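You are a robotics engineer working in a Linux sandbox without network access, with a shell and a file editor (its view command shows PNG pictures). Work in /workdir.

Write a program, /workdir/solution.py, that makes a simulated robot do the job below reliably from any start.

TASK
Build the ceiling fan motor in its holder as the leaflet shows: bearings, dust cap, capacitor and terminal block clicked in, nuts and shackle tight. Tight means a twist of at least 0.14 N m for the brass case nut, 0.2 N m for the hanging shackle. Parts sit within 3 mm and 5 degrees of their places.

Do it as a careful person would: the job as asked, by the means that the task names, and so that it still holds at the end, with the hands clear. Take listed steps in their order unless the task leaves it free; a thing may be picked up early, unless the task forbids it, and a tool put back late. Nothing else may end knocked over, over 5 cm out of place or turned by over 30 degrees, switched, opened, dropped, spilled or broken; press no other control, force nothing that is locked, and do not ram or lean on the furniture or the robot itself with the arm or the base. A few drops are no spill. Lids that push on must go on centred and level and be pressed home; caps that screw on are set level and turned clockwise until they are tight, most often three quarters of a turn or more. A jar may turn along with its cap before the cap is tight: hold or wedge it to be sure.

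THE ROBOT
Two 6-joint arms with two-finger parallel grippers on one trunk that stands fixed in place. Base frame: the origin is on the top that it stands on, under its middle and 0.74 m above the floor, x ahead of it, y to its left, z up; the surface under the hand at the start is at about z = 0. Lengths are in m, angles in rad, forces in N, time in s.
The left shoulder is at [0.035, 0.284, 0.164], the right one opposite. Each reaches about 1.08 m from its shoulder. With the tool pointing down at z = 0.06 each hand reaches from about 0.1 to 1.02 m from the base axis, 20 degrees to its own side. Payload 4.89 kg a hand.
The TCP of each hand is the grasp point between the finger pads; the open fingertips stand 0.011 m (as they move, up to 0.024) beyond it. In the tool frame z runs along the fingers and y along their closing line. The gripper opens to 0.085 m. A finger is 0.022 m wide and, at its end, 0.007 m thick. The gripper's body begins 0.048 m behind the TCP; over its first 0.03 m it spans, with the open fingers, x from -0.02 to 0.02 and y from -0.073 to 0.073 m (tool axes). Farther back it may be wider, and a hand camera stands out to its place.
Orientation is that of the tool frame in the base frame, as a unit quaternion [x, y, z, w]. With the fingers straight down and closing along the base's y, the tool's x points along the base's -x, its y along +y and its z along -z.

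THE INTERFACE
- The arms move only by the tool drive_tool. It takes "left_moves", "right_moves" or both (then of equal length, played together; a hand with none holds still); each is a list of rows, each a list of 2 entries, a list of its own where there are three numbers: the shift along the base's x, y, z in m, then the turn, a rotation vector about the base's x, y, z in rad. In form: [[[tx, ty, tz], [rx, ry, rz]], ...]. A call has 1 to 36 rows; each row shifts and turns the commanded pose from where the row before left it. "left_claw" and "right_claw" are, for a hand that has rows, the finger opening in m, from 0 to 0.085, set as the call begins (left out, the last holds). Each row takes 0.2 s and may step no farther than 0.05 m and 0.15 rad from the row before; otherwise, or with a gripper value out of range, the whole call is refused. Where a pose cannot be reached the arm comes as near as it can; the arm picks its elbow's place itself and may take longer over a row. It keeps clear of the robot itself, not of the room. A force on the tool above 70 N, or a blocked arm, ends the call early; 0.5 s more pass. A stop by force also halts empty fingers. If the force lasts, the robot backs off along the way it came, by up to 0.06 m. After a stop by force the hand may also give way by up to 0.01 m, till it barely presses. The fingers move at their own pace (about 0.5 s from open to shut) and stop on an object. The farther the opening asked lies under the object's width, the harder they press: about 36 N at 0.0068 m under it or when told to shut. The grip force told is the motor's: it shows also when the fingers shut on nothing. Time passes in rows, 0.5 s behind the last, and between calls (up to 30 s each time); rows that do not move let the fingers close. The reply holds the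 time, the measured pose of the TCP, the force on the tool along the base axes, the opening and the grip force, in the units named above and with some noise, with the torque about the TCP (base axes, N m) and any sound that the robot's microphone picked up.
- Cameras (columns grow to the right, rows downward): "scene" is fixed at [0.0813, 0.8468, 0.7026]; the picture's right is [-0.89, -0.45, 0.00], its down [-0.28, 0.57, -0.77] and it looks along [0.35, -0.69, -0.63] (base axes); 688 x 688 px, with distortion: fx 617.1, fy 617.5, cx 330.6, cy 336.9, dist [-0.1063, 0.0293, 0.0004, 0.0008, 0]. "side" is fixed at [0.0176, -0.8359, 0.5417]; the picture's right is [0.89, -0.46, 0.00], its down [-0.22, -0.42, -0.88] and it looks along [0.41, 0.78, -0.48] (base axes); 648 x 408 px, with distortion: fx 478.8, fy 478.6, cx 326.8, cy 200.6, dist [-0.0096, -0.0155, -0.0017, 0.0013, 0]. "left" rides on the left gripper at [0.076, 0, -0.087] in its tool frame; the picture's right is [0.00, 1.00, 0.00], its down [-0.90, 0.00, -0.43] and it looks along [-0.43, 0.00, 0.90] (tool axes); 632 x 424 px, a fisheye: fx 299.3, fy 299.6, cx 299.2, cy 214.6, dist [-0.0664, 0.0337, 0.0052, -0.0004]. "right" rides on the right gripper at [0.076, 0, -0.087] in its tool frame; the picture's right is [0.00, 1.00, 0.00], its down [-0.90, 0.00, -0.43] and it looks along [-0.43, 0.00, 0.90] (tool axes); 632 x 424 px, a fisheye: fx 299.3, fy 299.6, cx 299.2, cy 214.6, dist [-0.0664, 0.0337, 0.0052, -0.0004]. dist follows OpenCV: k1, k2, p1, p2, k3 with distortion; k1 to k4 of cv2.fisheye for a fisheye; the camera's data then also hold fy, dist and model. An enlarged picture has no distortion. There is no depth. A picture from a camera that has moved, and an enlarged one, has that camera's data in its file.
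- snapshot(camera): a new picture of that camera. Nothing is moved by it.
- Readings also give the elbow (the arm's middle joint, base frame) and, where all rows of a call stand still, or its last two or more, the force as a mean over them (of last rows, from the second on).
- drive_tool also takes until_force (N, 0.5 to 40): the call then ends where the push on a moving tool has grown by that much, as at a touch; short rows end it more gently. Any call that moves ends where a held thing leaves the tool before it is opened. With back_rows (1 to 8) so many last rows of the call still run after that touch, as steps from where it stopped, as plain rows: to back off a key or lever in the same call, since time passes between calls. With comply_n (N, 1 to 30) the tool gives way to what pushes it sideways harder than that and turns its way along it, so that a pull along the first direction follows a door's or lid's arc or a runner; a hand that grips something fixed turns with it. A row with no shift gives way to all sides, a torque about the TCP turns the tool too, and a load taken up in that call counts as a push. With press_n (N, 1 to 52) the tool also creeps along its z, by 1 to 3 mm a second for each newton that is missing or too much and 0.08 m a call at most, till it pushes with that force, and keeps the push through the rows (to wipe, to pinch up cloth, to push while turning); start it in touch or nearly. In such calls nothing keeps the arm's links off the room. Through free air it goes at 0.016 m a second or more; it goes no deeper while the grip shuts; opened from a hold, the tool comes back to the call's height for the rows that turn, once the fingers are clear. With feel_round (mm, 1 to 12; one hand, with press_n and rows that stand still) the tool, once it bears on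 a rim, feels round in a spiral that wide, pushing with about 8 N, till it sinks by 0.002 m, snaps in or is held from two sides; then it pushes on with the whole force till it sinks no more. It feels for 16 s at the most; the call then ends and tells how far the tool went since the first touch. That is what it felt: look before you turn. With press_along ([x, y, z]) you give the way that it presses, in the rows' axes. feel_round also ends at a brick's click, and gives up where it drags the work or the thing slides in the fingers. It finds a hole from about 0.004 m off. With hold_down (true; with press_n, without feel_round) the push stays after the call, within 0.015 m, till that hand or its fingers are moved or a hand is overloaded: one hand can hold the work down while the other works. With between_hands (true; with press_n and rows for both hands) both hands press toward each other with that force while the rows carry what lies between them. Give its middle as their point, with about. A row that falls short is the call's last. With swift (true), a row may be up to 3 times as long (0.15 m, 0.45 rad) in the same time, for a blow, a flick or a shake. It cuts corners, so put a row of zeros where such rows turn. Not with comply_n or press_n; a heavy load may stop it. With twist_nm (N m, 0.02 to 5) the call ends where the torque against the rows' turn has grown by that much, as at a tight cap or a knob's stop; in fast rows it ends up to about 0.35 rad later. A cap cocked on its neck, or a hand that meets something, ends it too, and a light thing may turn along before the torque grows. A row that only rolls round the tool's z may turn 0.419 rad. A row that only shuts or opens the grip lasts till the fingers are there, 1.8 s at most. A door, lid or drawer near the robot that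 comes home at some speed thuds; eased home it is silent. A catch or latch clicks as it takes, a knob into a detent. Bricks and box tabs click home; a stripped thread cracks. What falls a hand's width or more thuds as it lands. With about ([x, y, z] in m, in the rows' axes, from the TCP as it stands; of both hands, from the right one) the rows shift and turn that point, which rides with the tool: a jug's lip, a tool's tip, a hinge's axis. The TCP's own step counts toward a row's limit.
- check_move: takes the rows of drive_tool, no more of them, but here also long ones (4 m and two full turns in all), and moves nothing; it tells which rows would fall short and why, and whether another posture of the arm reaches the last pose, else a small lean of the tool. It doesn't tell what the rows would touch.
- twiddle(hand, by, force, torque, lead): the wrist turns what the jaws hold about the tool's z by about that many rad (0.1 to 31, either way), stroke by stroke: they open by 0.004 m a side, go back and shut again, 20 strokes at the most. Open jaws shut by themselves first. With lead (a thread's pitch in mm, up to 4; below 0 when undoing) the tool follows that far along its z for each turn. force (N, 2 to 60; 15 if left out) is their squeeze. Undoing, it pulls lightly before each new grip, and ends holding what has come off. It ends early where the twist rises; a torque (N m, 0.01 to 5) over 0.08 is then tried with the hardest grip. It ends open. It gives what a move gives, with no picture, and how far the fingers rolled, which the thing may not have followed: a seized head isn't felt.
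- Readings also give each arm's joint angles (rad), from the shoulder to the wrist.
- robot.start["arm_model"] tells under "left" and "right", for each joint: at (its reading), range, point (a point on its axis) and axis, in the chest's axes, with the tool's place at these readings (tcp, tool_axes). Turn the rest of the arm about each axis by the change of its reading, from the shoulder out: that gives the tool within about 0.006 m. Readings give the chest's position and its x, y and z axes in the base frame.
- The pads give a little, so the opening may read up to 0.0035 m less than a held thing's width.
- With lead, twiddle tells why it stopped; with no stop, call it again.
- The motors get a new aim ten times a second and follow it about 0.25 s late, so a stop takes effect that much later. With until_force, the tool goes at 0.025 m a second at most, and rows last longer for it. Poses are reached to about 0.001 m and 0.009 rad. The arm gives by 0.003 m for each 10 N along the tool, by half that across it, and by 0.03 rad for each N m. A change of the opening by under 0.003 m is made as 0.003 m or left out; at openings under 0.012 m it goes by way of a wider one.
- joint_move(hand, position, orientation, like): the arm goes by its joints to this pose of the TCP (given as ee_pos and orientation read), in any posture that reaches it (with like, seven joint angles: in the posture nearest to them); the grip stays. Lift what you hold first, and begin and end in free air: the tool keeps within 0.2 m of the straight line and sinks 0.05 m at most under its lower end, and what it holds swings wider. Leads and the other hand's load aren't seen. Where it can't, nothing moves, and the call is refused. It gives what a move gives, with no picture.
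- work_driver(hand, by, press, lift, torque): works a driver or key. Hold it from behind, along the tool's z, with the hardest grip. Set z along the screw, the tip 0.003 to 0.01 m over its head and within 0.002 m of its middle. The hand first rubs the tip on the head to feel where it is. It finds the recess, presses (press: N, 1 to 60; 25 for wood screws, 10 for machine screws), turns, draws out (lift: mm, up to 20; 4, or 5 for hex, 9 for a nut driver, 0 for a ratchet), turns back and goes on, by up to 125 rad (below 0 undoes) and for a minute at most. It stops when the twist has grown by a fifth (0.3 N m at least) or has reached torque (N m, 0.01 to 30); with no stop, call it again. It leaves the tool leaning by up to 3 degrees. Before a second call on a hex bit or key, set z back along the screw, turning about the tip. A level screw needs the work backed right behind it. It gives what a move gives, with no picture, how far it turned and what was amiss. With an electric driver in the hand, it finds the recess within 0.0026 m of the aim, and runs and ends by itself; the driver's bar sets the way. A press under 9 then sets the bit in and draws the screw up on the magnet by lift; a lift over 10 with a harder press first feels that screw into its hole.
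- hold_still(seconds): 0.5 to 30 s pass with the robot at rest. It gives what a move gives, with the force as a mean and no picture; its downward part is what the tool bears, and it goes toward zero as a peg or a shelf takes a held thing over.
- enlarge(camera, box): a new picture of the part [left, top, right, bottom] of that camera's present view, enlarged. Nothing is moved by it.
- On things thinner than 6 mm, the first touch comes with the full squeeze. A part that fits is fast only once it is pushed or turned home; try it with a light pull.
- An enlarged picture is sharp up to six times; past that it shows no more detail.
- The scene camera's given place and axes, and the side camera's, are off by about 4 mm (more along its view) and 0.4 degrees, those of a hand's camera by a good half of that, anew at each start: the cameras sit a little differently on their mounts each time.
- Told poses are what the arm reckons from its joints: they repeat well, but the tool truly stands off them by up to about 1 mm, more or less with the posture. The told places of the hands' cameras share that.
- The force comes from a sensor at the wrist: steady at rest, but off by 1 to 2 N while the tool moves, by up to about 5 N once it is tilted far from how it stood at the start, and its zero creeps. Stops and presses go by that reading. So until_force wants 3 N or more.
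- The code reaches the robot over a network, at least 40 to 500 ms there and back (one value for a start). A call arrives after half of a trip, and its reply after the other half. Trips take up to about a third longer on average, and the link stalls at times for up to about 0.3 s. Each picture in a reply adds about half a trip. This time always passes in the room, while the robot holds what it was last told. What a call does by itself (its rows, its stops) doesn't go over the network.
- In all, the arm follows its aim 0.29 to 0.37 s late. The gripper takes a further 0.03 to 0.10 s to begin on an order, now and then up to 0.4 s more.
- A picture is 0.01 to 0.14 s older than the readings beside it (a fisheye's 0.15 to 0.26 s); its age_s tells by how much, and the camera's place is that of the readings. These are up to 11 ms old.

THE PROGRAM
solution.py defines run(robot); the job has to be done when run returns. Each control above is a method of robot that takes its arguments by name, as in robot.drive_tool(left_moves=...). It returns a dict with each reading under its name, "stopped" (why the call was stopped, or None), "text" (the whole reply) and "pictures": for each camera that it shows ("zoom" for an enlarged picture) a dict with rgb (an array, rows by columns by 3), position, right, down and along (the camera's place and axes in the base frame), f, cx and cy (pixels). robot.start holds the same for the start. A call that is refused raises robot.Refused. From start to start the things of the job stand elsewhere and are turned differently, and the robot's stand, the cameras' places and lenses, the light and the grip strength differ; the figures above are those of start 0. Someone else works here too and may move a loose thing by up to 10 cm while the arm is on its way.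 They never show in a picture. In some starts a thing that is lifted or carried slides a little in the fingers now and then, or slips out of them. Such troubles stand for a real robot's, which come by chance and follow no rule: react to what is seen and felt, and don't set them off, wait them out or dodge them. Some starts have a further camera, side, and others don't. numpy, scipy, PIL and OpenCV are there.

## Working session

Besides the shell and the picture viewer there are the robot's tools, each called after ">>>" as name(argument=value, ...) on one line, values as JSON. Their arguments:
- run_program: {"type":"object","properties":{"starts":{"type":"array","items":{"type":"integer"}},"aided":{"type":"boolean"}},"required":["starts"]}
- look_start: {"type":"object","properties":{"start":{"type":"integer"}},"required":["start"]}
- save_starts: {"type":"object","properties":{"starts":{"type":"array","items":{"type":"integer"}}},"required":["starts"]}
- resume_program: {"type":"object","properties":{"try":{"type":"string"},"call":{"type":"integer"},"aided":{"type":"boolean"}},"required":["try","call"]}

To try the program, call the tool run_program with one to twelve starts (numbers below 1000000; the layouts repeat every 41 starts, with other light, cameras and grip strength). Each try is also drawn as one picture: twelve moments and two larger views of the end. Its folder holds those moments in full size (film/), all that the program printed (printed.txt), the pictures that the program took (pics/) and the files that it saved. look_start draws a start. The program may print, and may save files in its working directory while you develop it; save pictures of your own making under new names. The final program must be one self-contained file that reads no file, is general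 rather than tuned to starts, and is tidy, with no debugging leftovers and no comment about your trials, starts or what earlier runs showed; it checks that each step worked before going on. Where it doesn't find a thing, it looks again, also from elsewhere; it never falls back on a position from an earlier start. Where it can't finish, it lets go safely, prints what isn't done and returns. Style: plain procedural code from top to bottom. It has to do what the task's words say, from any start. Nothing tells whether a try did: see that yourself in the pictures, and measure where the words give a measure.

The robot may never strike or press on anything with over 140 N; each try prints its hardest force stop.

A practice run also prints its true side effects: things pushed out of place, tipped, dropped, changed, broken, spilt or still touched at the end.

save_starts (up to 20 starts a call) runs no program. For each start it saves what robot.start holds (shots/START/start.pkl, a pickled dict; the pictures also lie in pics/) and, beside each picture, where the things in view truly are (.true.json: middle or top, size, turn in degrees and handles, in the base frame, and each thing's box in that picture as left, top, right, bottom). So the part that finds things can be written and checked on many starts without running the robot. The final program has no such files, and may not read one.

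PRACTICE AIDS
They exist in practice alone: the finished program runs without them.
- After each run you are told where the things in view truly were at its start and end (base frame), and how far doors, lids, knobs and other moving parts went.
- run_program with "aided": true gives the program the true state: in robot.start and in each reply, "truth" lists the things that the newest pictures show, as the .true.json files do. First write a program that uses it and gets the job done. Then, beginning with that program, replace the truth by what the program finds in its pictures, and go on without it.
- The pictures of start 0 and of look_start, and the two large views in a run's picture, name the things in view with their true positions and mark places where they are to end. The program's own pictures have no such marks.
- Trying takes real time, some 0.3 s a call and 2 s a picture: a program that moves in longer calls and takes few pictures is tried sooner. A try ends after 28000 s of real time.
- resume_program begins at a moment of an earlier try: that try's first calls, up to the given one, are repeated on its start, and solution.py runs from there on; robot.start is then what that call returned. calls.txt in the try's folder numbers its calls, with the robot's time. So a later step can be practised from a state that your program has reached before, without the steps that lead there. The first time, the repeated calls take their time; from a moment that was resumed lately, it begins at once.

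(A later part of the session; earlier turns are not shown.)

```bash
cd /workdir && cat src/30_sight.py src/35_find.py
```

```text
# ---------------------------------------------------------------- pictures and matching shapes to them

def project(pic, points):
    v = (points - pic['eye']) @ pic['axes'].T
    return v[..., :2] / v[..., 2:] * pic['f'] + pic['centre']


def ray_at(pic, uv):
    return unit(np.r_[(np.asarray(uv) - pic['centre']) / pic['f'], 1] @ pic['axes'])


def on_level(pic, uv, z):
    ray = ray_at(pic, uv)
    return pic['eye'] + ray * (z - pic['eye'][2]) / ray[2]


def in_view(pic, points, border=4):
    uv = project(pic, points)
    ahead = (points - pic['eye']) @ pic['axes'][2] > 0.02
    return ahead & (uv.min(-1) > border) & (uv.max(-1) < len(pic['rgb']) - 1 - border)


def hidden(eye, points, faces):
    """Which points lie behind one of the faces, seen from the eye."""
    corners = (faces - eye).astype(np.float32)
    normals = np.cross(corners[:, 2] - corners[:, 0], corners[:, 3] - corners[:, 1])
    front = (normals * corners[:, 0]).sum(1) < 0
    corners, normals = corners[front], normals[front]
    rays = ((points - eye) * (1 - 0.0006 / norm(points - eye))[:, None]).astype(np.float32)
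    hit = rays @ normals.T < (normals * corners[:, 0]).sum(1)
    for i in range(4):
        hit &= rays @ np.cross(corners[:, i], corners[:, i - 1] - corners[:, i]).T >= 0
    return hit.any(1)


def seen(form, T, pic, points):
    """Which of a shape's points (in its own frame) the picture shows."""
    world = moved(T, points)
    good = in_view(pic, world)
    good[good] = ~hidden(moved(inverse(T), pic['eye']), points[good], form['faces'])
    for screen in pic['screens']:
        good[good] = ~hidden(pic['eye'], world[good], screen)
    return good


def thinned(rows, most):
    return rows if len(rows) <= most else rows[(np.arange(most) * 0.618034 % 1 * len(rows)).astype(int)]


def outline(form, T, pic, most=900):
    """The shape's edges in the picture: their points, pixels, normals in the picture and lengths."""
    e = form['edges']
    to_eye = moved(inverse(T), pic['eye']) - e[:, :3]
    one, two = (e[:, 6:9] * to_eye).sum(1) > 0, (e[:, 9:12] * to_eye).sum(1) > 0
    e = thinned(e[(one != two) | (one & (e[:, 12] > 0))], most)
    e = e[seen(form, T, pic, e[:, :3])]
    points = moved(T, e[:, :3])
    uv = project(pic, points)
    along = project(pic, points + e[:, 3:6] @ T[:3, :3].T * MM) - uv
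    return points, uv, unit(along)[:, ::-1] * [1, -1], norm(along) * e[:, 13]


def painted(form, T, pic, most=300):
    """The shape's painted skin in the picture: pixels, paints and areas."""
    s = form['skin']
    facing = (s[:, 3:6] * unit(moved(inverse(T), pic['eye']) - s[:, :3])).sum(1)
    s = thinned(np.c_[s, facing][(facing > 0.1) & (s[:, 7] > 0)], most)
    s = s[seen(form, T, pic, s[:, :3])]
    return project(pic, moved(T, s[:, :3])), s[:, 7].astype(int), s[:, 6] * s[:, 8]


def tones(rgb):
    r, g, b = np.moveaxis(rgb.astype(np.float32) + 4, -1, 0)
    return np.stack([np.log(r + g + b), np.log(r / g), np.log(g / b)], -1)


def paint_map(tone, paint):
    """How well each pixel's tone matches a paint, from 0 to 1."""
    out = np.ones(tone.shape[:-1], np.float32)
    for i, ((low, high), soft) in enumerate(zip(PAINTS[paint], (0.3, 0.08, 0.1))):
        out *= np.clip(np.minimum(tone[..., i] - low, high - tone[..., i]) / soft + 0.5, 0, 1)
    return out


def layer(pic, shrink, name):
    """A map made from the picture at 1/shrink of its size: a paint's share, or the edges' doubled direction."""
    if (shrink, name) not in pic['layers']:
        small = cv2.resize(pic['rgb'].astype(np.float32), None, fx=1 / shrink, fy=1 / shrink, interpolation=cv2.INTER_AREA)
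        if name == 'edges':
            soft = cv2.GaussianBlur(np.sqrt(small + 4), (0, 0), 0.7)
            gx, gy = cv2.Sobel(soft, -1, 1, 0) / 8, cv2.Sobel(soft, -1, 0, 1) / 8
            xx, xy, yy = (gx * gx).sum(2), (gx * gy).sum(2), (gy * gy).sum(2)
            out = np.dstack([xx - yy, 2 * xy]) / (xx + yy + 0.06 + 0.12 * np.sqrt(xx + yy))[..., None]
        else:
            out = paint_map(tones(cv2.GaussianBlur(small, (0, 0), 0.7)) - W['bench'][pic['hand']], name)[..., None]
        pic['layers'][shrink, name] = np.pad(out, ((64, 64), (64, 64), (0, 0)))
    return pic['layers'][shrink, name]


def slide_sum(image, uv, weights, shrink, reach):
    """The weighted sum of a layer at the pixels, for every shift of them up to reach."""
    u, v = np.round((uv + 0.5) / shrink - 0.5).astype(int).T + 64 - reach
    windows = np.lib.stride_tricks.sliding_window_view(image, (2 * reach + 1,) * 2, (0, 1))
    return np.tensordot(weights.astype(np.float32), windows[v, u], 2)


def match_map(form, T, pic, shrink, reach):
    """How well the shape matches the picture, by edges and by paint, for every shift of it up to reach."""
    _, uv, n, length = outline(form, T, pic, 500)
    if len(uv) < 20:
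        return np.zeros((2 * reach + 1,) * 2)
    doubled = np.c_[n[:, 0] ** 2 - n[:, 1] ** 2, 2 * n[:, 0] * n[:, 1]] * (length / length.sum())[:, None]
    score = slide_sum(layer(pic, shrink, 'edges'), uv, doubled, shrink, reach)
    uv, paint, area = painted(form, T, pic)
    if len(uv) < 5:
        return score
    for i in set(paint):
        weights = area[paint == i, None] / area.sum()
        score += 0.7 * slide_sum(layer(pic, shrink, list(PAINTS)[i]), uv[paint == i], weights, shrink, reach)
    return score / 1.7


def shrink_for(pic, T, cell):
    return max(1, int(round(cell * pic['f'] / norm(T[:3, 3] - pic['eye']))))


def spill(form, T, pic, shrink):
    """How much of the shape's main paint the picture shows just outside its outline."""
    points, uv, n, length = outline(form, T, pic, 150)
    side = np.c_[n, np.zeros(len(n))] @ pic['axes'] * 2.2 * MM
    beside = np.vstack([points + side, points - side])
    behind = moved(inverse(T), beside + unit(beside - pic['eye']) * 2 * form['size'])
    free = in_view(pic, beside) & ~hidden(moved(inverse(T), pic['eye']), behind, form['faces'])
    if free.sum() < 5 or form['paint'] in ('any', 'wood'):
        return 0.
    weights = np.tile(length, 2)[free, None]
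    return slide_sum(layer(pic, shrink, form['paint']), project(pic, beside[free]), weights / weights.sum(), shrink, 0)[0, 0]


def match(form, T, pics, cell=0.4 * MM):
    scores = [match_map(form, T, pic, shrink_for(pic, T, cell), 0)[0, 0]
              - 0.4 * spill(form, T, pic, shrink_for(pic, T, cell)) for pic in pics]
    return float(np.mean(scores))


def evidence(form, T, pics):
    """The match, beyond what chance gives, weighted by how much of the shape's outline it rests on."""
    return (match(form, T, pics) - 0.2) * sum(outline(form, T, pic, 9000)[3].sum() for pic in pics)


def search(form, poses, pics, reach, cell=0.6 * MM, rises=(0,)):
    """Each pose slid sideways, and by one of the rises, to where it matches best: (score, pose), the best first."""
    middle = np.mean([moved(T, form['middle']) for T in poses], 0)
    across = np.arange(-int(reach / cell), int(reach / cell) + 1) * cell
    shifts = np.stack(np.meshgrid(across, across, rises), -1).reshape(-1, 3)
    maps = []
    for pic in pics:
        shrink = shrink_for(pic, frame(middle), cell)
        uv = np.clip(np.round((project(pic, middle + shifts) - project(pic, middle)) / shrink), -62, 62).astype(int)
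        maps.append((pic, shrink, np.abs(uv).max(), uv + np.abs(uv).max()))
    found = []
    for T in poses:
        score = np.mean([match_map(form, T, pic, shrink, cells)[uv[:, 1], uv[:, 0]] for pic, shrink, cells, uv in maps], 0)
        found.append((float(score.max()), shifted(T, shifts[score.argmax()])))
    return sorted(found, key=lambda item: -item[0])


def edge_offsets(form, T, pic, reach):
    """For the shape's edge points: which way and how far (m) the picture's nearest edge lies, and a weight."""
    points, uv, n, length = outline(form, T, pic)
    if len(points) < 20:
        return np.zeros((0, 3)), np.zeros((0, 3)), np.zeros(0), np.zeros(0)
    scale = pic['f'] / np.median((points - pic['eye']) @ pic['axes'][2])
    sigma = max(reach * scale, 1.)
    step = max(0.5, sigma / 5)
    blur = round(max(0.7, step), 1)
    if blur not in pic['layers']:
        pic['layers'][blur] = cv2.GaussianBlur(np.sqrt(pic['rgb'].astype(np.float32) + 4), (0, 0), blur)
    d = np.arange(-14, 15) * step
    profile = 0
    for side in (-2, 0, 2):
        at = (uv[:, None] + d[:, None] * n[:, None] + side * n[:, None, ::-1] * [1, -1]).astype(np.float32)
        profile = profile + cv2.remap(pic['layers'][blur], at, None, cv2.INTER_LINEAR, borderMode=cv2.BORDER_REPLICATE)
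    slope = norm(profile[:, 2:] - profile[:, :-2]) / (6 * step) * max(blur, 1)
    before, here, after, d = slope[:, :-2], slope[:, 1:-1], slope[:, 2:], d[2:-2]
    merit = (here >= before) * (here > after) * here ** 2 / (here ** 2 + 0.06) * np.exp(-0.5 * (d / sigma) ** 2)
    i, j = np.arange(len(points)), merit.argmax(1)
    offset = d[j] + step * 0.5 * (after - before)[i, j] / np.maximum((2 * here - before - after)[i, j], 1e-6)
    v = (points - pic['eye']) @ pic['axes'].T
    way = np.c_[n, -(n * v[:, :2]).sum(1) / v[:, 2]] @ pic['axes']
    return points, way, np.clip(offset, d[0], d[-1]) * v[:, 2] / pic['f'], merit[i, j] * length / length.sum()


def robust_step(J, offset, weight, reach, prior, drift):
    """The least squares step that moves edges by their offsets, held back by a prior, with outliers faded out."""
    step = np.zeros(J.shape[1])
    for _ in range(4):
        w = weight / (1 + ((offset - J @ step) / (0.5 * reach)) ** 2) * 40 / (0.15 * MM) ** 2
        step = np.linalg.solve(J.T @ (J * w[:, None]) + prior, J.T @ (w * offset) - prior @ drift)
    return step


def fit(form, T, pics, slack, axes=np.eye(3), reaches=(1.2, 0.8, 0.5, 0.35, 0.25)):
    """The pose near T that puts the shape's edges on those of the pictures.

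    slack: how far it may be from T, in mm along and degrees about the three axes."""
    both = np.kron(np.eye(2), axes)
    prior = both @ np.diag((np.array(slack) * np.repeat([MM, np.pi / 180], 3)) ** -2.) @ both.T
    drift = np.zeros(6)
    for reach in reaches:
        middle = moved(T, form['middle'])
        points, way, offset, weight = map(np.concatenate, zip(*[edge_offsets(form, T, p, reach * MM) for p in pics]))
        step = robust_step(np.c_[way, np.cross(points - middle, way)], offset, weight, reach * MM, prior, drift)
        T = shifted(turned(T, step[3:], middle), step[:3])
        drift += step
    return T


# ---------------------------------------------------------------- finding the things on the bench

UPRIGHT, ON_SIDE, ON_FLANK, ON_HEAD = (0, 0, 0), (0, np.pi / 2, 0), (np.pi / 2, 0, 0), (np.pi, 0, 0)

# Of each kind: the paint that gives it away, that paint's spread and height in mm, and the ways it can lie.
# A way comes with the turn in degrees after which it looks the same, and a handicap if it shows little detail.
KINDS = {'case': ('iron', 45, 35, [(UPRIGHT, 0, 0)]),
         'cover': ('copper', 45, 15, [(UPRIGHT, 0, 0)]),
         'canopy': ('copper', 20, 45, [(UPRIGHT, 0, 0)]),
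         'stator': ('coil', 25, 33, [(UPRIGHT, 0, 0)]),
         'rotor ring': ('yellow', 50, 20, [(UPRIGHT, 0, 0)]),
         'carrier plate': ('navy', 20, 5, [(UPRIGHT, 360, 0)]),
         'tray': (None, 40, 20, [(UPRIGHT, 360, 0)]),
         'stand': (None, 45, 18, [(UPRIGHT, 0, 0.4)]),
         'blue bearing': ('blue', 12, 11, [(UPRIGHT, 0, 0)]),
         'red bearing': ('red', 11, 10, [(UPRIGHT, 0, 0)]),
         'dust cap': ('steel', 15, 12, [(UPRIGHT, 0, 0), (ON_HEAD, 0, 0.1)]),
         'washer': ('steel', 5, 12, [(UPRIGHT, 0, 0)]),
         'capacitor': ('white', 10, 18, [(ON_SIDE, 360, 0), (UPRIGHT, 0, 0), (ON_HEAD, 0, 0.15)]),
         'shackle': ('grey', 12, 18, [(ON_SIDE, 360, 0), (UPRIGHT, 180, 0), (ON_FLANK, 360, 0.05)]),
         'terminal block': ('white', 8, 14, [(UPRIGHT, 180, 0), (ON_SIDE, 360, 0.2), (ON_FLANK, 360, 0.25),
                                             (ON_HEAD, 180, 0.25)]),
         'sleeve': ('black', 7, 15, [(UPRIGHT, 0, 0), (ON_SIDE, 180, 0)]),
         'nut': ('brass', 7, 14, [(ON_SIDE, 360, 0), (UPRIGHT, 0, 0.08), (ON_HEAD, 0, 0.05)]),
         'spacer': ('brass', 7, 12, [(UPRIGHT, 0, 0), (ON_SIDE, 180, 0)])}

FLAT_TOPPED = ('tray', 'holder', 'stand', 'dust cap', 'red bearing', 'blue bearing')

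# The work place as it stands round the holder: the bench from its edge to the tape, the leaflet and the wall.
BENCH_SIDES = (-0.53, 0.44)
LEAFLET_FOOT, LEAFLET_TOP, LEAFLET_HALF = 0.165, (0.329, 0.265), 0.215
WALL = 0.36


def form_of(thing):
    return W['shapes'][thing['kind']]


def middle_of(thing):
    return moved(thing['T'], form_of(thing)['middle'])


def cloud_of(thing):
    return moved(thing['T'], form_of(thing)['cloud'])


def resting(kind, R, spot):
    """The pose in which a part with these axes has its middle over the spot and its lowest point at its height."""
    form = W['shapes'][kind]
    middle = R @ form['middle']
    return frame(np.asarray(spot) - [middle[0], middle[1], (form['cloud'] @ R[2]).min() * (R[2, 2] < 0.99)], R)


def rest_axes(way, period, step=15):
    return [rot([0, 0, np.radians(yaw)]) @ rot(way) for yaw in range(0, period or 1, step)]


def supports(spot, things):
    """The heights at which something at about this spot could rest: on the bench or on one of the things."""
    tops = np.vstack([cloud_of(thing) for thing in things if thing['kind'] in FLAT_TOPPED] + [np.ones((1, 3))])
    tops = tops[norm(tops[:, :2] - spot[:2]) < 0.02]
    heights = set()
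    for offset in ((0, 0), (0.009, 0), (-0.009, 0), (0, 0.009), (0, -0.009)):
        heights.add(round(tops[norm(tops[:, :2] - spot[:2] - offset) < 0.004, 2].max(initial=0.), 3))
    return sorted(heights)


def furniture():
    """Corner points of the robot's feet and trunk and, once the holder is known, of the leaflet."""
    ring = np.array([level(a) for a in np.arange(12) * np.pi / 6])
    solids = [np.vstack([ring * r + (x, y, 0), ring * r + (x, y, 0.2)])
              for x, y, r in ((0.06, -0.42, 0.078), (0.06, 0.42, 0.078), (0.01, 0, 0.06))]
    if 'case' in W:
        solids.append(W['case']['T'][:3, 3] + [(x, y, z) for x, z in ((LEAFLET_FOOT, 0), LEAFLET_TOP, (WALL, 0))
                                               for y in (-LEAFLET_HALF, LEAFLET_HALF)])
    return solids


def cover_up(mask, pic, points, shrink):
    """Clears from the mask what the points' hull hides."""
    ahead = (points - pic['eye']) @ pic['axes'][2] > 0.02
    if ahead.sum() > 2:
        cv2.fillConvexPoly(mask, cv2.convexHull((project(pic, points[ahead]) / shrink).astype(np.int32)), 0)


def open_view(pic, things, small):
    """At a quarter of the picture's size: where it shows something other than furniture, the hand or a large thing."""
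    mask = np.ones((len(pic['rgb']) // 4,) * 2, np.uint8)
    if small:
        wide = int(0.035 * pic['f'] / pic['eye'][2] / 4) * 2 + 1
        foreign = (layer(pic, 4, 'wood')[64:-64, 64:-64, 0] < 0.5).astype(np.uint8)
        mask -= cv2.morphologyEx(foreign, cv2.MORPH_OPEN, cv2.getStructuringElement(cv2.MORPH_ELLIPSE, (wide, wide)))
    for solid in furniture() + [faces.reshape(-1, 3) for faces in pic['screens']]:
        cover_up(mask, pic, solid, 4)
    for thing in things:
        if form_of(thing)['size'] > 0.04 and thing['kind'] not in ('tray', 'holder'):
            solid = np.ones_like(mask)
            for face in (project(pic, moved(thing['T'], form_of(thing)['faces'])) / 4).astype(np.int32):
                cv2.fillConvexPoly(solid, face, 0)
            mask *= cv2.erode(solid, np.ones((3, 3)))
    return mask


def within_reach(kind, spot):
    if kind == 'case':
        return 0.2 < spot[0] < 0.55 and abs(spot[1]) < 0.25
    x, y, _ = spot - W['case']['T'][:3, 3]
    return spot[0] > 0.03 and x < (LEAFLET_FOOT if abs(y) < LEAFLET_HALF - 0.01 else WALL) and BENCH_SIDES[0] < y < BENCH_SIDES[1] + 0.015


def likely_spots(kind, pics, masks):
    """Places where the kind's paint gathers, the most likely first."""
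    paint, spread, height, _ = KINDS[kind]
    peaks = []
    for pic, mask in zip(pics, masks):
        sigma = spread * MM * pic['f'] / pic['eye'][2] / 4
        share = layer(pic, 4, paint)[64:-64, 64:-64, 0] * mask
        cue = cv2.GaussianBlur(share, (0, 0), sigma, borderType=cv2.BORDER_CONSTANT)
        if spread < 10:
            cue -= 1.5 * cv2.GaussianBlur(share, (0, 0), 3 * sigma)
        for v, u in np.argwhere((cue == maximum_filter(cue, int(2 * sigma) + 3)) & (cue > 0.03)):
            peaks.append((cue[v, u], on_level(pic, np.array([u, v]) * 4 + 1.5, height * MM)))
    spots = []
    for _, spot in sorted(peaks, key=lambda peak: -peak[0]):
        if within_reach(kind, spot) and all(norm(spot - other) > max(0.012, spread * MM) for other in spots):
            spots.append(spot)
    return spots


def best_view(pics, masks, spot, radius):
    """The picture that shows the spot and its surroundings most fully and directly."""
    points = spot + radius * np.array([(0, 0, 0), (1, 0, 0), (-1, 0, 0), (0, 1, 0), (0, -1, 0)])
    costs = []
    for pic, mask in zip(pics, masks):
        u, v = (project(pic, points[in_view(pic, points)]) / 4).astype(int).T
        costs.append(norm((pic['eye'] - spot)[:2]) - 0.03 * mask[v, u].sum() - 0.2 * len(u))
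    return pics[int(np.argmin(costs))]


def overlap(a, b):
    """The share of the smaller thing's outline, seen from above, that it shares with the other at the same height."""
    small, large = sorted((a, b), key=lambda thing: form_of(thing)['size'])
    points, cloud = cloud_of(small), cloud_of(large)
    if norm(middle_of(a) - middle_of(b)) > form_of(a)['size'] + form_of(b)['size'] + 0.01:
        return 0.
    if a['kind'] == b['kind'] and norm((middle_of(a) - middle_of(b))[:2]) < 0.015:
        return 1.
    hull = cv2.convexHull((cloud[:, :2] / MM).astype(np.float32))
    inside = np.array([cv2.pointPolygonTest(hull, tuple(p / MM), True) > -2 for p in thinned(points[:, :2], 60)])
    return inside.mean() * (points[:, 2].min() < min(cloud[:, 2].max(), form_of(large)['height']) - 0.004)


def spots_to_try(kind, pics, masks, things):
    if kind == 'stand':
        return [spot for x in np.arange(0.15, 0.7, 0.13) for y in np.arange(-0.55, 0.5, 0.13)
                for spot in [np.array([x, y, 0.018])] if within_reach(kind, spot)]
    if kind == 'tray':
        return [middle_of(thing) for thing in things if thing['kind'] == 'washer'][:2]
    spots = likely_spots(kind, pics, masks)
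    if kind == 'washer':
        spots[:0] = [moved(thing['T'], np.array([4, y, 22]) * MM) for thing in things if thing['kind'] == 'tray'
                     for y in (-WASHER_PITCH, 0, WASHER_PITCH)]
    spots.sort(key=lambda spot: spot[1] > (W['case']['T'][1, 3] + BENCH_SIDES[1] if 'case' in W else 1) - 0.012 or any(
        norm((spot - middle_of(thing))[:2]) < 0.6 * form_of(thing)['size'] < 0.02 for thing in things))
    return spots[:14 if W['shapes'][kind]['size'] < 0.04 else 4]


def guesses(kind, pics, things):
    """Poses that things of this kind may have in pictures taken from above, each with its score."""
    form, (_, spread, height, ways) = W['shapes'][kind], KINDS[kind]
    small = form['size'] < 0.04
    masks = [open_view(pic, things, small) for pic in pics]
    found = []
    for spot in spots_to_try(kind, pics, masks, things):
        pic = best_view(pics, masks, spot, 0.8 * form['size'])
        if not in_view(pic, spot):
            continue
        tries = []
        for z in supports(spot, things)[-(kind == 'washer'):] if small else [0.]:
            under = on_level(pic, project(pic, spot), z + height * MM) * [1, 1, 0] + z * UP
            for way, period, handicap in ways:
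                poses = [resting(kind, R, under) for R in rest_axes(way, period, 15 if small else 6)]
                best = search(form, poses, [pic], (3 + 1.5 * spread) * MM, max(0.9, spread / 25) * MM)
                tries += [(score - handicap, T, handicap) for score, T in best[:2 if small else 4]]
        for _, T, handicap in sorted(tries, key=lambda item: -item[0])[:5]:
            T = fit(form, T, [pic], (2, 2, 0.3, 0.5, 0.5, 6), reaches=(1.2, 0.8, 0.6) if small else (4, 3, 2, 1.2, 0.8))
            found.append(dict(kind=kind, T=T, score=match(form, T, [pic], 0.6 * MM) - handicap))
    return found


def find(wanted, pics, things):
    """The best matches for the wanted kinds that have room beside each other and the given things."""
    wanted, chosen = list(wanted), []
    for thing in sorted((guess for kind in set(wanted) for guess in guesses(kind, pics, things)), key=lambda t: -t['score']):
        others = [other for other in chosen + things if 'tray' not in (thing['kind'], other['kind'])
                  and other['kind'] != 'holder']
        if thing['kind'] in wanted and thing['score'] > 0.25 and all(overlap(thing, other) < 0.5 for other in others):
            wanted.remove(thing['kind'])
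            chosen.append(thing)
    return chosen
```

```bash
cd /workdir && cat src/40_move.py
```

```text
# ---------------------------------------------------------------- keeping clear of things

NEUTRAL = np.array([0.25, -0.05, 1.62, 1.57, 1.571, 0.25])
PARKS = [np.array([q1, -0.2, 1.7, 1.5, 1.571, 0.]) for q1 in (-0.5, -1.5, 0.)]
TRUNK = np.array([(0, 0, z, 0.052) for z in np.arange(0, 0.2, 0.03)] + [(-0.02, 0, z, 0.04) for z in np.arange(0.2, 0.7, 0.05)])
CORNERS = np.array([(i, j, k) for i in (0, 1) for j in (0, 1) for k in (0, 1)])


def box_corners(boxes):
    return boxes[:, CORNERS, [0, 1, 2]]


def surroundings():
    """Points on the leaflet and over the neighbour's things."""
    slope = [(LEAFLET_FOOT + s * (LEAFLET_TOP[0] - LEAFLET_FOOT), s * LEAFLET_TOP[1]) for s in np.linspace(0, 1, 32)]
    points = [(x, y, z) for x, z in slope for y in np.linspace(-LEAFLET_HALF, LEAFLET_HALF, 44)]
    points += [(x, y, z) for x0, z in slope[::2] for x in np.arange(x0, WALL, 0.02) for y in (-LEAFLET_HALF, LEAFLET_HALF)]
    points += [(x, BENCH_SIDES[1] + y, z) for x in np.arange(-0.12, WALL, 0.015)
               for y, z in ((0.02, 0.015), (0.035, 0.03), (0.055, 0.04), (0.08, 0.05), (0.11, 0.06), (0.15, 0.06))]
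    return np.array(points) + W['case']['T'][:3, 3]


def arm_balls(hand, q):
    T, balls = arm_at(hand, q)
    fist = [(0, 0, -0.13, 0.06), (0.075, 0, -0.1, 0.04), (0, 0.035, -0.06, 0.05), (0, -0.035, -0.06, 0.05), (0, 0, -0.01, 0.06)]
    return np.vstack([balls, np.c_[moved(T, np.array(fist)[:, :3]), np.array(fist)[:, 3]]])


def scene(hand, without=(), park=None):
    """What the hand has to keep clear of, with the other arm where it is or at a parking place."""
    other = OTHER[hand]
    clouds = [cloud_of(thing) for thing in W['things'] if not any(thing is gone for gone in (*without, *W['held'].values()))]
    points = np.vstack(clouds + [W['surroundings']])
    return dict(points=np.ascontiguousarray(points.T, np.float32), tree=cKDTree(points, balanced_tree=False),
                balls=np.vstack([arm_balls(other, joints_of(other) if park is None else PARKS[park]), TRUNK]))


def hand_gap(T, boxes, points, most):
    """The room, up to most, between the hand and the points (3 rows). All but the pads need 2 mm more."""
    back = inverse(T).astype(np.float32)
    local = back[:3, :3] @ points + back[:3, 3:]
    x, y, z = local
    near = (abs(y) < boxes[:, 1, 1].max() + most) & (z < 0.025 + most) & (z > -0.16 - most)
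    near &= (abs(x) < 0.021 + most) | ((z < most - 0.079) & (abs(x - 0.0215) < 0.08 + most))
    gaps = box_gaps(boxes, local[:, near].T).min(1, initial=most + 0.002)
    return min(gaps[:2].min(), gaps[2:].min() - 0.002)


def arm_room(hand, T, boxes, around, q=None):
    """The room that the arm has to spare at this pose against itself, the other arm and the wall; None if it has none."""
    q = joints_for(hand, T) if q is None else q
    if q is None:
        return None
    balls = arm_at(hand, q)[1]
    others = around['balls']
    fist = (box_gaps(boxes, moved(inverse(T), others[:, :3])) - others[:, 3]).min()
    reach = max((balls[:, 0] + balls[:, 3]).max(), moved(T, box_corners(boxes))[..., 0].max())
    room = min(own_gap(T, balls, boxes) - 0.022, min(fist, ball_gap(balls[4:], others)) - 0.025, W['wall'] - reach - 0.01,
               (balls[20:, 2] - balls[20:, 3]).min() - 0.015,
               (around['tree'].query(balls[20:, :3], distance_upper_bound=0.1)[0] - balls[20:, 3]).min() - 0.01)
    return room if room >= 0 else None


def room_at(T, boxes, around, load=None, most=0.025):
    """The room, up to most, between the things and the hand with its load (points in the tool's frame)."""
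    heights = moved(T, box_corners(boxes))[..., 2].min(1)
    room = min(hand_gap(T, boxes, around['points'], most), heights[2:].min() + 0.003, heights[:2].min() + 0.01)
    if load is not None:
        points = moved(T, load)
        room = min(room, around['tree'].query(points, distance_upper_bound=most)[0].min(), points[:, 2].min())
    return room


# ---------------------------------------------------------------- moving

def call(name, **arguments):
    try:
        reply = getattr(W['robot'], name)(**arguments)
    except W['robot'].Refused as refusal:
        raise Trouble(f'{name} was refused: {refusal}')
    if 'left_ee_pos' in reply:
        W['reading'], W['pictured'] = reply, {}
        W['heard'] = W['heard'] or 'snap' in reply['text'] or 'click' in reply['text']
    return reply


def tool(hand):
    """The tool's pose: from its camera's place if a picture has just been taken, which is the steadier, else as read."""
    reading = W['reading']
    read = frame(reading[hand + '_ee_pos'] + np.mean(W['misread'][hand], 0),
                 Rotation.from_quat(reading[hand + '_orientation']).as_matrix())
    return shifted(W['pictured'].get(hand, read), W['offset'][hand])


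def joints_of(hand):
    q = np.array(W['reading'][hand + '_joint angles'])
    return np.delete(q, 2)


def opening(hand):
    return W['reading'][hand + '_width']


def grip_force(hand):
    return W['reading'][hand + '_grasp_force']


def force_on(hand):
    return np.array(W['reading'][hand + '_ft_force'])


def apart(A, B):
    """The distance and the angle between two poses."""
    return norm(B[:3, 3] - A[:3, 3]), norm(rotvec(B[:3, :3] @ A[:3, :3].T))


def straight(A, B, step=0.03):
    turn = rotvec(B[:3, :3] @ A[:3, :3].T)
    count = int(max(norm(B[:3, 3] - A[:3, 3]) / step, norm(turn) / min(0.12, 12 * step))) + 1
    return [shifted(turned(A, s * turn), s * (B[:3, 3] - A[:3, 3])) for s in np.arange(1, count + 1) / count]


def rows_for(poses):
    return [[(B[:3, 3] - A[:3, 3]).tolist(), rotvec(B[:3, :3] @ A[:3, :3].T).tolist()] for A, B in zip(poses, poses[1:])]


def drive(hand, poses, claw=None, wait=0, **options):
    """Drives the tool through the poses and then waits some rows. Tells why it stopped short, if it did."""
    rows = rows_for([W['aim'][hand]] + list(poses)) + [STILL] * wait
    if claw is not None:
        options[hand + '_claw'] = float(np.clip(claw, 0, 0.085))
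    for first in range(0, len(rows), 36):
        stopped = call('drive_tool', **{hand + '_moves': rows[first:first + 36]}, **options)['stopped']
        if stopped:
            break
    if len(poses):
        W['aim'][hand] = poses[-1]
    off, askew = apart(W['aim'][hand], tool(hand))
    if stopped or 'press_n' in options or (off > 0.004 or askew > 0.04):
        W['aim'][hand] = tool(hand)
    return stopped


def glide(hand, T, step=0.02, **options):
    return drive(hand, straight(W['aim'][hand], T, step), **options)


def settle(hand, T, step=0.01):
    """Corrects the tool's pose in free air if it is read clearly off."""
    if apart(tool(hand), T)[0] > 0.0008:
        W['aim'][hand] = tool(hand)
        glide(hand, T, step, wait=1)


def by_joints(hand, stops):
    """Poses through the stops with all joints turning evenly; None if out of reach."""
    poses = []
    for A, B in zip(stops, stops[1:]):
        a, b = joints_for(hand, A), joints_for(hand, B)
        if a is None or b is None:
            return None
        count = int(max(np.abs(b - a).max() / 0.1, *(np.array(apart(A, B)) / (0.03, 0.1)))) + 1
        corners = [A] + [arm_at(hand, a + (b - a) * s)[0] for s in np.arange(1, count) / count] + [B]
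        poses += [T for C, D in zip(corners, corners[1:]) for T in straight(C, D, 0.042)]
    return poses


def load_of(hand):
    thing = W['held'].get(hand)
    return thing and moved(thing['grip'], thinned(form_of(thing)['cloud'], 200))


def route(hand, A, B, boxes, around, load=None):
    """A clear way from A to B, over the top of things where need be, or None."""
    def clear(poses, least):
        fine = [T for C, D in zip(poses, poses[1:]) for T in straight(C, D, 0.022)]
        return all(arm_room(hand, T, boxes, around) is not None and room_at(T, boxes, around, load) >= least
                   for T in fine[-2::-1])

    def raised(T, z):
        return shifted(T, max(0., z - T[2, 3]) * UP)

    ends = [room_at(T, boxes, around, load) - 0.002 for T in (A, B)]
    roll = joints_of(hand)[5]
    middles = [arm_at(hand, np.r_[q1, NEUTRAL[1:5], turn])[0] for turn in (roll, 0) for q1 in (NEUTRAL[0], -0.3, 0.8)]
    for middle in [None] + middles:
        for height in (0, 0.1, 0.16, 0.22, 0.28, 0.34):
            stops = [raised(A, height)] + [middle] * (middle is not None) + [raised(B, height)]
            across = by_joints(hand, stops)
            if across is None:
                continue
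            least = min(0.018, *ends) if apart(A, B)[0] < 0.12 and height == 0 else 0.018
            if clear(stops[:1] + across, least) and clear([A, stops[0]], min(0.01, ends[0])) and clear([B, stops[-1]], min(0.01, ends[1])):
                return straight(A, stops[0]) * int(height > A[2, 3]) + across + straight(stops[-1], B) * int(height > B[2, 3])
    return None


def travel(hand, T, claw=None, wait=1):
    """Takes the hand, with what it holds, through free air to the pose."""
    widths = [opening(hand)] + [claw] * (claw is not None)
    poses = route(hand, W['aim'][hand], T, hand_boxes(max(widths), min(widths)), scene(hand), load_of(hand))
    if poses is None:
        raise Trouble(f'no clear way for the {hand} hand')
    W['parked'][hand] = None
    stopped = drive(hand, poses, claw, wait)
    if stopped or apart(tool(hand), T)[0] > 0.004:
        raise Trouble(f'the {hand} hand stopped on its way: {stopped}')


def make_way(hand, park):
    """Parks the other arm, so that this one can work."""
    other = OTHER[hand]
    if W['parked'][other] != park:
        if W['parked'][hand] is None and not W['held'].get(hand):
            travel(hand, arm_at(hand, PARKS[0])[0], wait=0)
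            W['parked'][hand] = 0
        travel(other, arm_at(other, PARKS[park])[0], wait=0)
        W['parked'][other] = park


# ---------------------------------------------------------------- the hands' cameras

def camera_frame(picture):
    return frame(picture['position'], Rotation.from_matrix(np.c_[picture['right'], picture['down'], picture['along']]).as_matrix())


def note_camera(hand, picture):
    """Learns from a picture's data where the tool stands, and how far off its readings are."""
    W['pictured'][hand] = camera_frame(picture) @ inverse(frame(CAMERA_AT, CAMERA_AXES))
    W['misread'][hand].append(W['pictured'][hand][:3, 3] - W['reading'][hand + '_ee_pos'])
    aim, T = W['aim'].get(hand, tool(hand)), tool(hand)
    W['aim'][hand] = shifted(turned(aim, 0.4 * rotvec(T[:3, :3] @ aim[:3, :3].T)), 0.4 * (T - aim)[:3, 3])


def place_camera(pic):
    """Sets where the picture was taken from, with the camera's mount as it is known now."""
    T = shifted(pic['told'] @ W['mount'][pic['hand']], W['offset'][pic['hand']])
    pic.update(eye=T[:3, 3], axes=T[:3, :3].T)


def hand_faces(hand):
    boxes = hand_boxes(opening(hand))[:9]
    faces = [brick(*(box.T.ravel() / MM), 'any')[0] for box in boxes]
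    quads = [np.stack([g, np.roll(g, -1, 1), np.roll(g, (-1, -1), (0, 1)), np.roll(g, -1, 0)], 2)[:3] for g in faces]
    return moved(tool(hand), np.reshape(quads, (-1, 4, 3)))


def photo(hand, point, size):
    """An enlarged picture of what lies within size of the point."""
    lens = W['lens'][hand]
    v = moved(inverse(tool(hand) @ frame(CAMERA_AT, CAMERA_AXES) @ W['mount'][hand]), np.asarray(point))
    angle = np.arctan2(norm(v[:2]), v[2])
    uv = unit(v[:2]) * lens['f'] * angle * np.polyval([*lens['dist'][::-1], 1], angle ** 2) + (lens['cx'], lens['cy'])
    half = int(np.clip(lens['f'] * np.arctan2(size, norm(v)), 50, 170))
    u, v = np.clip(uv.round(), half, np.array(lens['rgb'].shape[1::-1]) - half).astype(int).tolist()
    picture = call('enlarge', camera=hand, box=[u - half, v - half, u + half, v + half])['pictures']['zoom']
    note_camera(hand, picture)
    pic = dict(rgb=np.ascontiguousarray(picture['rgb']), told=camera_frame(picture), f=float(picture['f']), hand=hand,
               centre=np.array([picture['cx'], picture['cy']], float), screens=[hand_faces(hand)], layers={})
    place_camera(pic)
    return pic


def view_pose(R, point, distance, slant):
    """The pose with axes R from which the camera sees the point at that angle from the fingers' direction."""
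    return frame(point - R @ (CAMERA_AT + distance * np.array([-np.sin(slant), 0, np.cos(slant)])), R)


def measure_mount(hand, pics):
    """Finds how the camera sits on its mount, from pictures of the case."""
    form, case = W['shapes']['case'], W['case']['T']
    prior = np.diag(np.array([8 * MM, 8 * MM, 0.2 * MM, 0.001, 0.001, 0.02] + [3 * MM] * 3 + [0.006] * 3) ** -2.)
    drift = np.zeros(12)
    for reach in (None, None, 1.5, 1., 0.7, 0.5, 0.35, 0.25, 0.25):
        rows, middle = [], moved(case, form['middle'])
        for pic in pics:
            if reach is None:
                shift = search(form, [case], [pic], 0.015)[0][1][:3, 3] - case[:3, 3]
                way = unit(np.cross(middle - pic['eye'], pic['axes'][:2]))
                points, offset, weight = np.array([middle] * 2), way @ shift, np.full(2, 0.02)
            else:
                points, way, offset, weight = edge_offsets(form, case, pic, reach * MM)
            rows.append(np.c_[way, np.cross(points - middle, way), -way @ pic['axes'].T,
                              -np.cross(points - pic['eye'], way) @ pic['axes'].T, offset, weight])
        rows = np.vstack(rows)
        step = robust_step(rows[:, :12], rows[:, 12], rows[:, 13], (reach or 8) * MM, prior, drift)
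        drift += step
        case = shifted(turned(case, step[3:6], middle), step[:3])
        W['mount'][hand] = W['mount'][hand] @ frame(step[6:9], rot(step[9:]))
        for pic in pics:
            place_camera(pic)
    return case
```

```bash
cd /workdir && cat src/50_look.py
```

```text
# ---------------------------------------------------------------- looking round

SEARCH_ORDER = [['cover'], ['canopy'], ['stator'], ['rotor ring'], ['carrier plate'],
                ['blue bearing', 'red bearing', 'dust cap'], ['washer'],
                ['capacitor', 'shackle', 'terminal block', 'sleeve', 'spacer', 'nut']]
KEYED = ('cover', 'carrier plate', 'terminal block', 'shackle')
PIECE_OF = {'shaft': ('stator',), 'stud': ('case',), 'stud in washer': ('case', 'washer')}
REVERSIBLE = ('red bearing', 'blue bearing', 'spacer', 'sleeve', 'washer')


def begin(robot):
    W.clear()
    W.update(robot=robot, reading=robot.start, shapes=build_shapes(), things=[], held={}, bench={}, aim={}, lens={},
             pictured={}, misread={}, mount={}, offset={}, parked={}, last_seen=np.zeros(3), heard=False,
             surroundings=np.array([[2., 0, 0]]), wall=1.)
    for hand in HANDS:
        W['misread'][hand], W['mount'][hand], W['offset'][hand], W['parked'][hand] = [], np.eye(4), np.zeros(3), None
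        W['lens'][hand] = (robot.start if hand in robot.start['pictures'] else call('snapshot', camera=hand))['pictures'][hand]
        note_camera(hand, W['lens'][hand])


def measure_bench(hand, pics):
    tone = np.vstack([tones(pic['rgb'][::4, ::4]).reshape(-1, 3) for pic in pics])
    W['bench'][hand] = np.median(tone[(tone[:, 1] > 0.1) & (tone[:, 2] > 0.1)], 0)
    for pic in pics:
        pic['layers'].clear()


def from_above(hand, x, y):
    """A wide picture of the bench round this place."""
    lean, back = (0.35, 0.) if x < 0.33 else (0., 0.07)
    travel(hand, view_pose(downward(np.pi, lean), np.array([x - back, y, 0.41]), 0, 0), claw=0.085)
    return photo(hand, (x, y, 0), 0.2)


def find_holder():
    """Finds the case in its holder, and measures on it the cameras' mounts and how the two arms' readings differ."""
    cases = {}
    for hand in HANDS:
        make_way(hand, 0)
        for x, y in ((0.36, -0.03), (0.42, 0.1), (0.42, -0.15)):
            pic = from_above(hand, x, y)
            measure_bench(hand, [pic])
            W.pop('case', None)
            found = [thing for thing in find(['case'], [pic], []) if thing['score'] > 0.45]
            if found:
                break
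        else:
            raise Trouble('the case is nowhere to be seen')
        W['case'] = found[0]
        W['surroundings'], W['wall'] = surroundings(), W['case']['T'][0, 3] + WALL
        middle, pics = W['case']['T'][:3, 3] + 0.03 * UP, []
        for height, yaws in ((0.21, (0, -1.6, 1.6)), (0.1, (2.2, 0, -2.2))):
            for yaw in yaws:
                travel(hand, frame(middle + height * UP, downward(np.pi + yaw)))
                pics.append(photo(hand, middle, 0.092))
        cases[hand] = measure_mount(hand, pics)
    middle = np.mean([T[:3, 3] for T in cases.values()], 0) * [1, 1, 0]
    for hand in HANDS:
        W['offset'][hand] = middle - cases[hand][:3, 3]
        W['aim'][hand] = shifted(W['aim'][hand], W['offset'][hand])
    W['case']['T'] = frame(middle, rot(np.mean([heading(T[:3, 0]) for T in cases.values()]) * UP))
    W['things'] = [W['case'], dict(kind='holder', T=W['case']['T'])]


def survey_places(shift=0.):
    """Each hand's places for pictures from above that together show the whole bench."""
    x, y, _ = W['case']['T'][:3, 3]
    return [(hand, ahead + shift, y + columns[i] + shift * MIRROR[hand][1])
            for hand, columns in (('left', (0.05, 0.3)), ('right', (-0.17, -0.4)))
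            for ahead, i in ((0.22, 0), (x + 0.15, 0), (x + 0.2, 1), (0.27, 1))]


def survey_pictures():
    pics = []
    for hand in HANDS[::-1]:
        make_way(hand, 1)
        taken = [from_above(*place) for place in survey_places() if place[0] == hand]
        measure_bench(hand, taken)
        pics += taken
    return pics


def add_found(wanted, pics):
    """Looks for the wanted kinds in the pictures and notes them as loose parts."""
    for group in SEARCH_ORDER:
        if group == ['washer'] and not any(thing['kind'] == 'tray' for thing in W['things']):
            washers = find(['washer'] * 2, pics, W['things'])
            W['things'] += find(['tray'], pics, W['things'] + washers) + find(['stand'], pics, W['things'])
        W['things'] += [dict(thing, loose=True) for thing in find([kind for kind in wanted if kind in group], pics, W['things'])]


def forget(thing):
    W['things'] = [other for other in W['things'] if other is not thing]


def screened(pic, thing):
    """The picture, with the other things that hide some of this one noted as its screens."""
    points, screens = thinned(cloud_of(thing), 60), pic['screens'][:1]
    for other in W['things']:
        near = norm(middle_of(other) - middle_of(thing)) < form_of(other)['size'] + form_of(thing)['size'] + 0.06
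        if near and other is not thing and other['kind'] not in PIECE_OF.get(thing['kind'], ()):
            faces = moved(other['T'], form_of(other)['faces'])
            if hidden(pic['eye'], points + 0.001 * UP, faces).mean() > 0.03:
                screens = screens + [faces]
    return dict(pic, screens=screens)


def unobstructed(eye, thing):
    """The share of the thing that no other thing hides from there."""
    points, share = thinned(cloud_of(thing), 30) + 0.002 * UP, 1.
    line = np.linspace(middle_of(thing), eye, 12)
    for other in W['things']:
        if other is not thing and norm(line - middle_of(other)).min() < form_of(other)['size'] + form_of(thing)['size']:
            share -= hidden(moved(inverse(other['T']), eye), moved(inverse(other['T']), points), form_of(other)['faces']).mean()
    return share


def hand_costs(point):
    """How far it goes against the grain to use each hand at this point."""
    return {hand: 3 * max(0., point[1] * MIRROR[hand][1] + 0.03) + 0.15 * (W['parked'][hand] is not None) for hand in HANDS}


def close_ups(thing, size, hand=None):
    """Two pictures of the thing from near by, from directions that differ."""
    point, boxes = middle_of(thing), hand_boxes(0.085)
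    distance = 0.185 + 0.8 * size
    options = []
    for side, cost in hand_costs(point).items():
        for park in range(len(PARKS)) if hand in (None, side) else ():
            for yaw in np.arange(12) * np.pi / 6:
                for lean in (0, 0.3, 0.55, 0.8):
                    away = abs(rotvec(downward(yaw) @ tool(side)[:3, :3].T)[2])
                    away += 8 * abs(thing['T'][:3, 2] @ level(yaw + np.pi / 2)) ** 2 * (thing['kind'] == 'capacitor')
                    options.append((cost + 0.3 * (W['parked'][OTHER[side]] != park) + 0.1 * away + lean, side, park, yaw, lean))
    best, arounds = None, {}
    for cost, side, park, yaw, lean in sorted(options):
        if best and cost > best[0]:
            break
        poses = [view_pose(downward(yaw, lean), point, distance, slant) for slant in (lean * 0.6 - 0.08, lean * 0.3 + 0.5)]
        around = arounds.setdefault((side, park), None) or scene(side, park=park)
        arounds[side, park] = around
        if all(arm_room(side, T, boxes, around) is not None and room_at(T, boxes, around) > 0.02 for T in poses):
            cost += 2 * sum(1 - unobstructed(moved(T, CAMERA_AT), thing) for T in poses)
            best = min(best or (np.inf,), (cost, side, park, poses), key=lambda item: item[0])
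    if best is None:
        raise Trouble(f"no view of the {thing['kind']}")
    _, side, park, poses = best
    make_way(side, park)
    pics = []
    for T in poses:
        travel(side, T, claw=0.085)
        pics.append(photo(side, point, size))
    return pics


def leaning_axes(kind):
    """All ways a part may lie or lean, some 15 degrees apart."""
    tips = [np.zeros(3)] + [level(a * 2 * np.pi / n) * angle for angle, n in ((0.27, 6), (0.55, 12), (0.8, 12)) for a in range(n)]
    kept, round_part = [], kind not in ('shackle', 'terminal block')
    for tip in tips if round_part else tips[:7]:
        for way, period, _ in KINDS[kind][3][:None if round_part else 1]:
            for R in rest_axes(way, period):
                R = rot(tip) @ R
                nearest = max((abs(R[:, 2] @ K[:, 2]) if kind in REVERSIBLE else R[:, 2] @ K[:, 2] for K in kept), default=0)
                if not round_part or nearest < 0.975:
                    kept.append(R)
    return kept


def best_pose(kind, axes, middle, pics, reach, tries):
    """The best match in the pictures of a part with one of these axes, round the middle: (score, pose)."""
    form = W['shapes'][kind]
    poses = [frame(middle - R @ form['middle'], R) for R in axes]
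    best = (-1, None)
    for _, T in search(form, poses, pics, reach, 0.8 * MM, np.arange(-14, 15, 2) * MM)[:tries]:
        T = search(form, [T], pics, 2 * MM, 0.5 * MM, np.arange(-3, 4) * MM)[0][1]
        T = fit(form, T, pics, (2, 2, 2, 6, 6, 6), reaches=(1.5, 1, 0.7, 0.5, 0.35, 0.25))
        best = max(best, (match(form, T, pics), T), key=lambda item: item[0])
    return best


def lay_flat(thing, pics):
    """Puts a part that was measured as lying nearly flat on something exactly so."""
    form, T = form_of(thing), thing['T']
    ups = [rot(way)[2] * sign for way, _, _ in KINDS[thing['kind']][3] for sign in (1, -1)]
    if thing['kind'] not in KEYED and len(ups) > 2:
        ups.append(unit(T[2, :3] * (1, 1, 0)))
    up = max(ups, key=lambda up: up @ T[2, :3])
    if up @ T[2, :3] > np.cos(0.07):
        T = turned(T, swing(T[:3, :3] @ up, UP), middle_of(thing))
        low = (form['cloud'] @ up).min() + T[2, 3]
        others = [other for other in W['things'] if other is not thing]
        drop = min((z - low for z in supports(middle_of(thing), others)), key=abs)
        T = shifted(T, drop * UP * (abs(drop) < 0.0025))
        thing['T'] = fit(form, T, pics, (1, 1, 0.02, 0.02, 0.02, 2), reaches=(0.7, 0.5, 0.35, 0.25))


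def turned_to_marks(marks, T, pics, span):
    """The pose turned about its own axis, by up to span degrees, to where the pictures show its holes or studs."""
    form = W['shapes'][marks]
    poses = [T @ frame(R=rot(angle * UP)) for angle in np.radians(np.arange(-span, span + 0.1, 0.5))]
    T = max(poses, key=lambda T: sum(match_map(form, T, pic, shrink_for(pic, T, 0.7 * MM), 0)[0, 0] for pic in pics))
    return fit(form, T, pics, (0.01, 0.01, 0.01, 0.01, 0.01, 1), T[:3, :3], reaches=(0.7, 0.5, 0.35))


def red_end_first(T, pics):
    """The capacitor's pose, or that pose end for end, whichever has its red end where the pictures show it."""
    form = W['shapes']['capacitor']

    def merit(T):
        redness = 0
        for pic in pics:
            uv, paint, area = painted(form, T, pic, 2000)
            red = paint == list(PAINTS).index('copper')
            if red.any():
                redness += slide_sum(layer(pic, 1, 'copper'), uv[red], area[red, None], 1, 0)[0, 0] - 0.5 * area[red].sum()
        return match(form, T, pics) + redness / (20 * MM) ** 2

    return max((T, fit(form, T @ frame(38 * MM * UP, rot(ON_HEAD)), pics, (1, 1, 1, 2, 2, 2))), key=merit)


def inspect(thing):
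    """Measures a loose part's pose, and its kind, from near by. Tells whether it was there."""
    kind, middle, small = thing['kind'], middle_of(thing), form_of(thing)['size'] < 0.04
    pics = close_ups(thing, form_of(thing)['size'] + 0.016)
    pics = [screened(pic, thing) if small else pic for pic in pics]
    axes = [rot([0, 0, yaw]) @ thing['T'][:3, :3] for yaw in (0, -0.15, 0.15)]
    score, T = best_pose(kind, axes, middle, pics, 0.01, 2)
    if score < 0.72 and small:
        for other in ('nut', 'spacer') if kind in ('nut', 'spacer') else (kind,):
            rival = best_pose(other, leaning_axes(other), middle, pics, 0.012, 6)
            if rival[0] > score + 0.02:
                (score, T), kind = rival, other
    if score < 0.42:
        return False
    if kind != thing['kind']:
        doubles = [other for other in W['things'] if other.get('loose') and other['kind'] == kind and not other.get('sure')]
        if doubles:
            min(doubles, key=lambda other: other['score'])['kind'] = thing['kind']
    thing.update(kind=kind, T=red_end_first(T, pics) if kind == 'capacitor' else T, score=score, sure=True)
    lay_flat(thing, pics)
    if kind == 'cover':
        thing['T'] = turned_to_marks('holes', thing['T'], pics, 60)
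    return True


def confirmed(thing, kind):
    """Inspects a part, and forgets it if it is not there. Tells whether it is there and of this kind."""
    W['last_seen'] = middle_of(thing)
    if not inspect(thing):
        forget(thing)
        return False
    return thing['kind'] == kind


def locate(kind):
    """A loose part of this kind, measured from near by. If none is where it was, the bench is searched again."""
    for _ in range(4):
        known = [thing for thing in W['things'] if thing['kind'] == kind and thing.get('loose')]
        if known:
            thing = max(known, key=lambda thing: thing['score'] + (thing['T'][2, 2] > 0.95) + thing.get('chosen', 0))
            if confirmed(thing, kind):
                return thing
    phantoms, near = [], W['last_seen']
    for shift in (0, 0.06):
        pics = []
        for hand, x, y in sorted(survey_places(shift), key=lambda place: norm(near[:2] - place[1:])):
            make_way(hand, 1)
            pics.append(from_above(hand, x, y))
            last = len(pics) == 8
            for _ in range(3 if last else 1):
                for thing in find([kind], pics if last else pics[-1:], W['things'] + phantoms):
                    log('found again', kind, round(thing['score'], 2), mm(middle_of(thing)))
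                    if last or thing['score'] > 0.5:
                        phantoms.append(dict(thing))
                        W['things'].append(thing)
                        thing['loose'] = True
                        if confirmed(thing, kind):
                            return thing
    raise Lost(f'the {kind} cannot be found')
```

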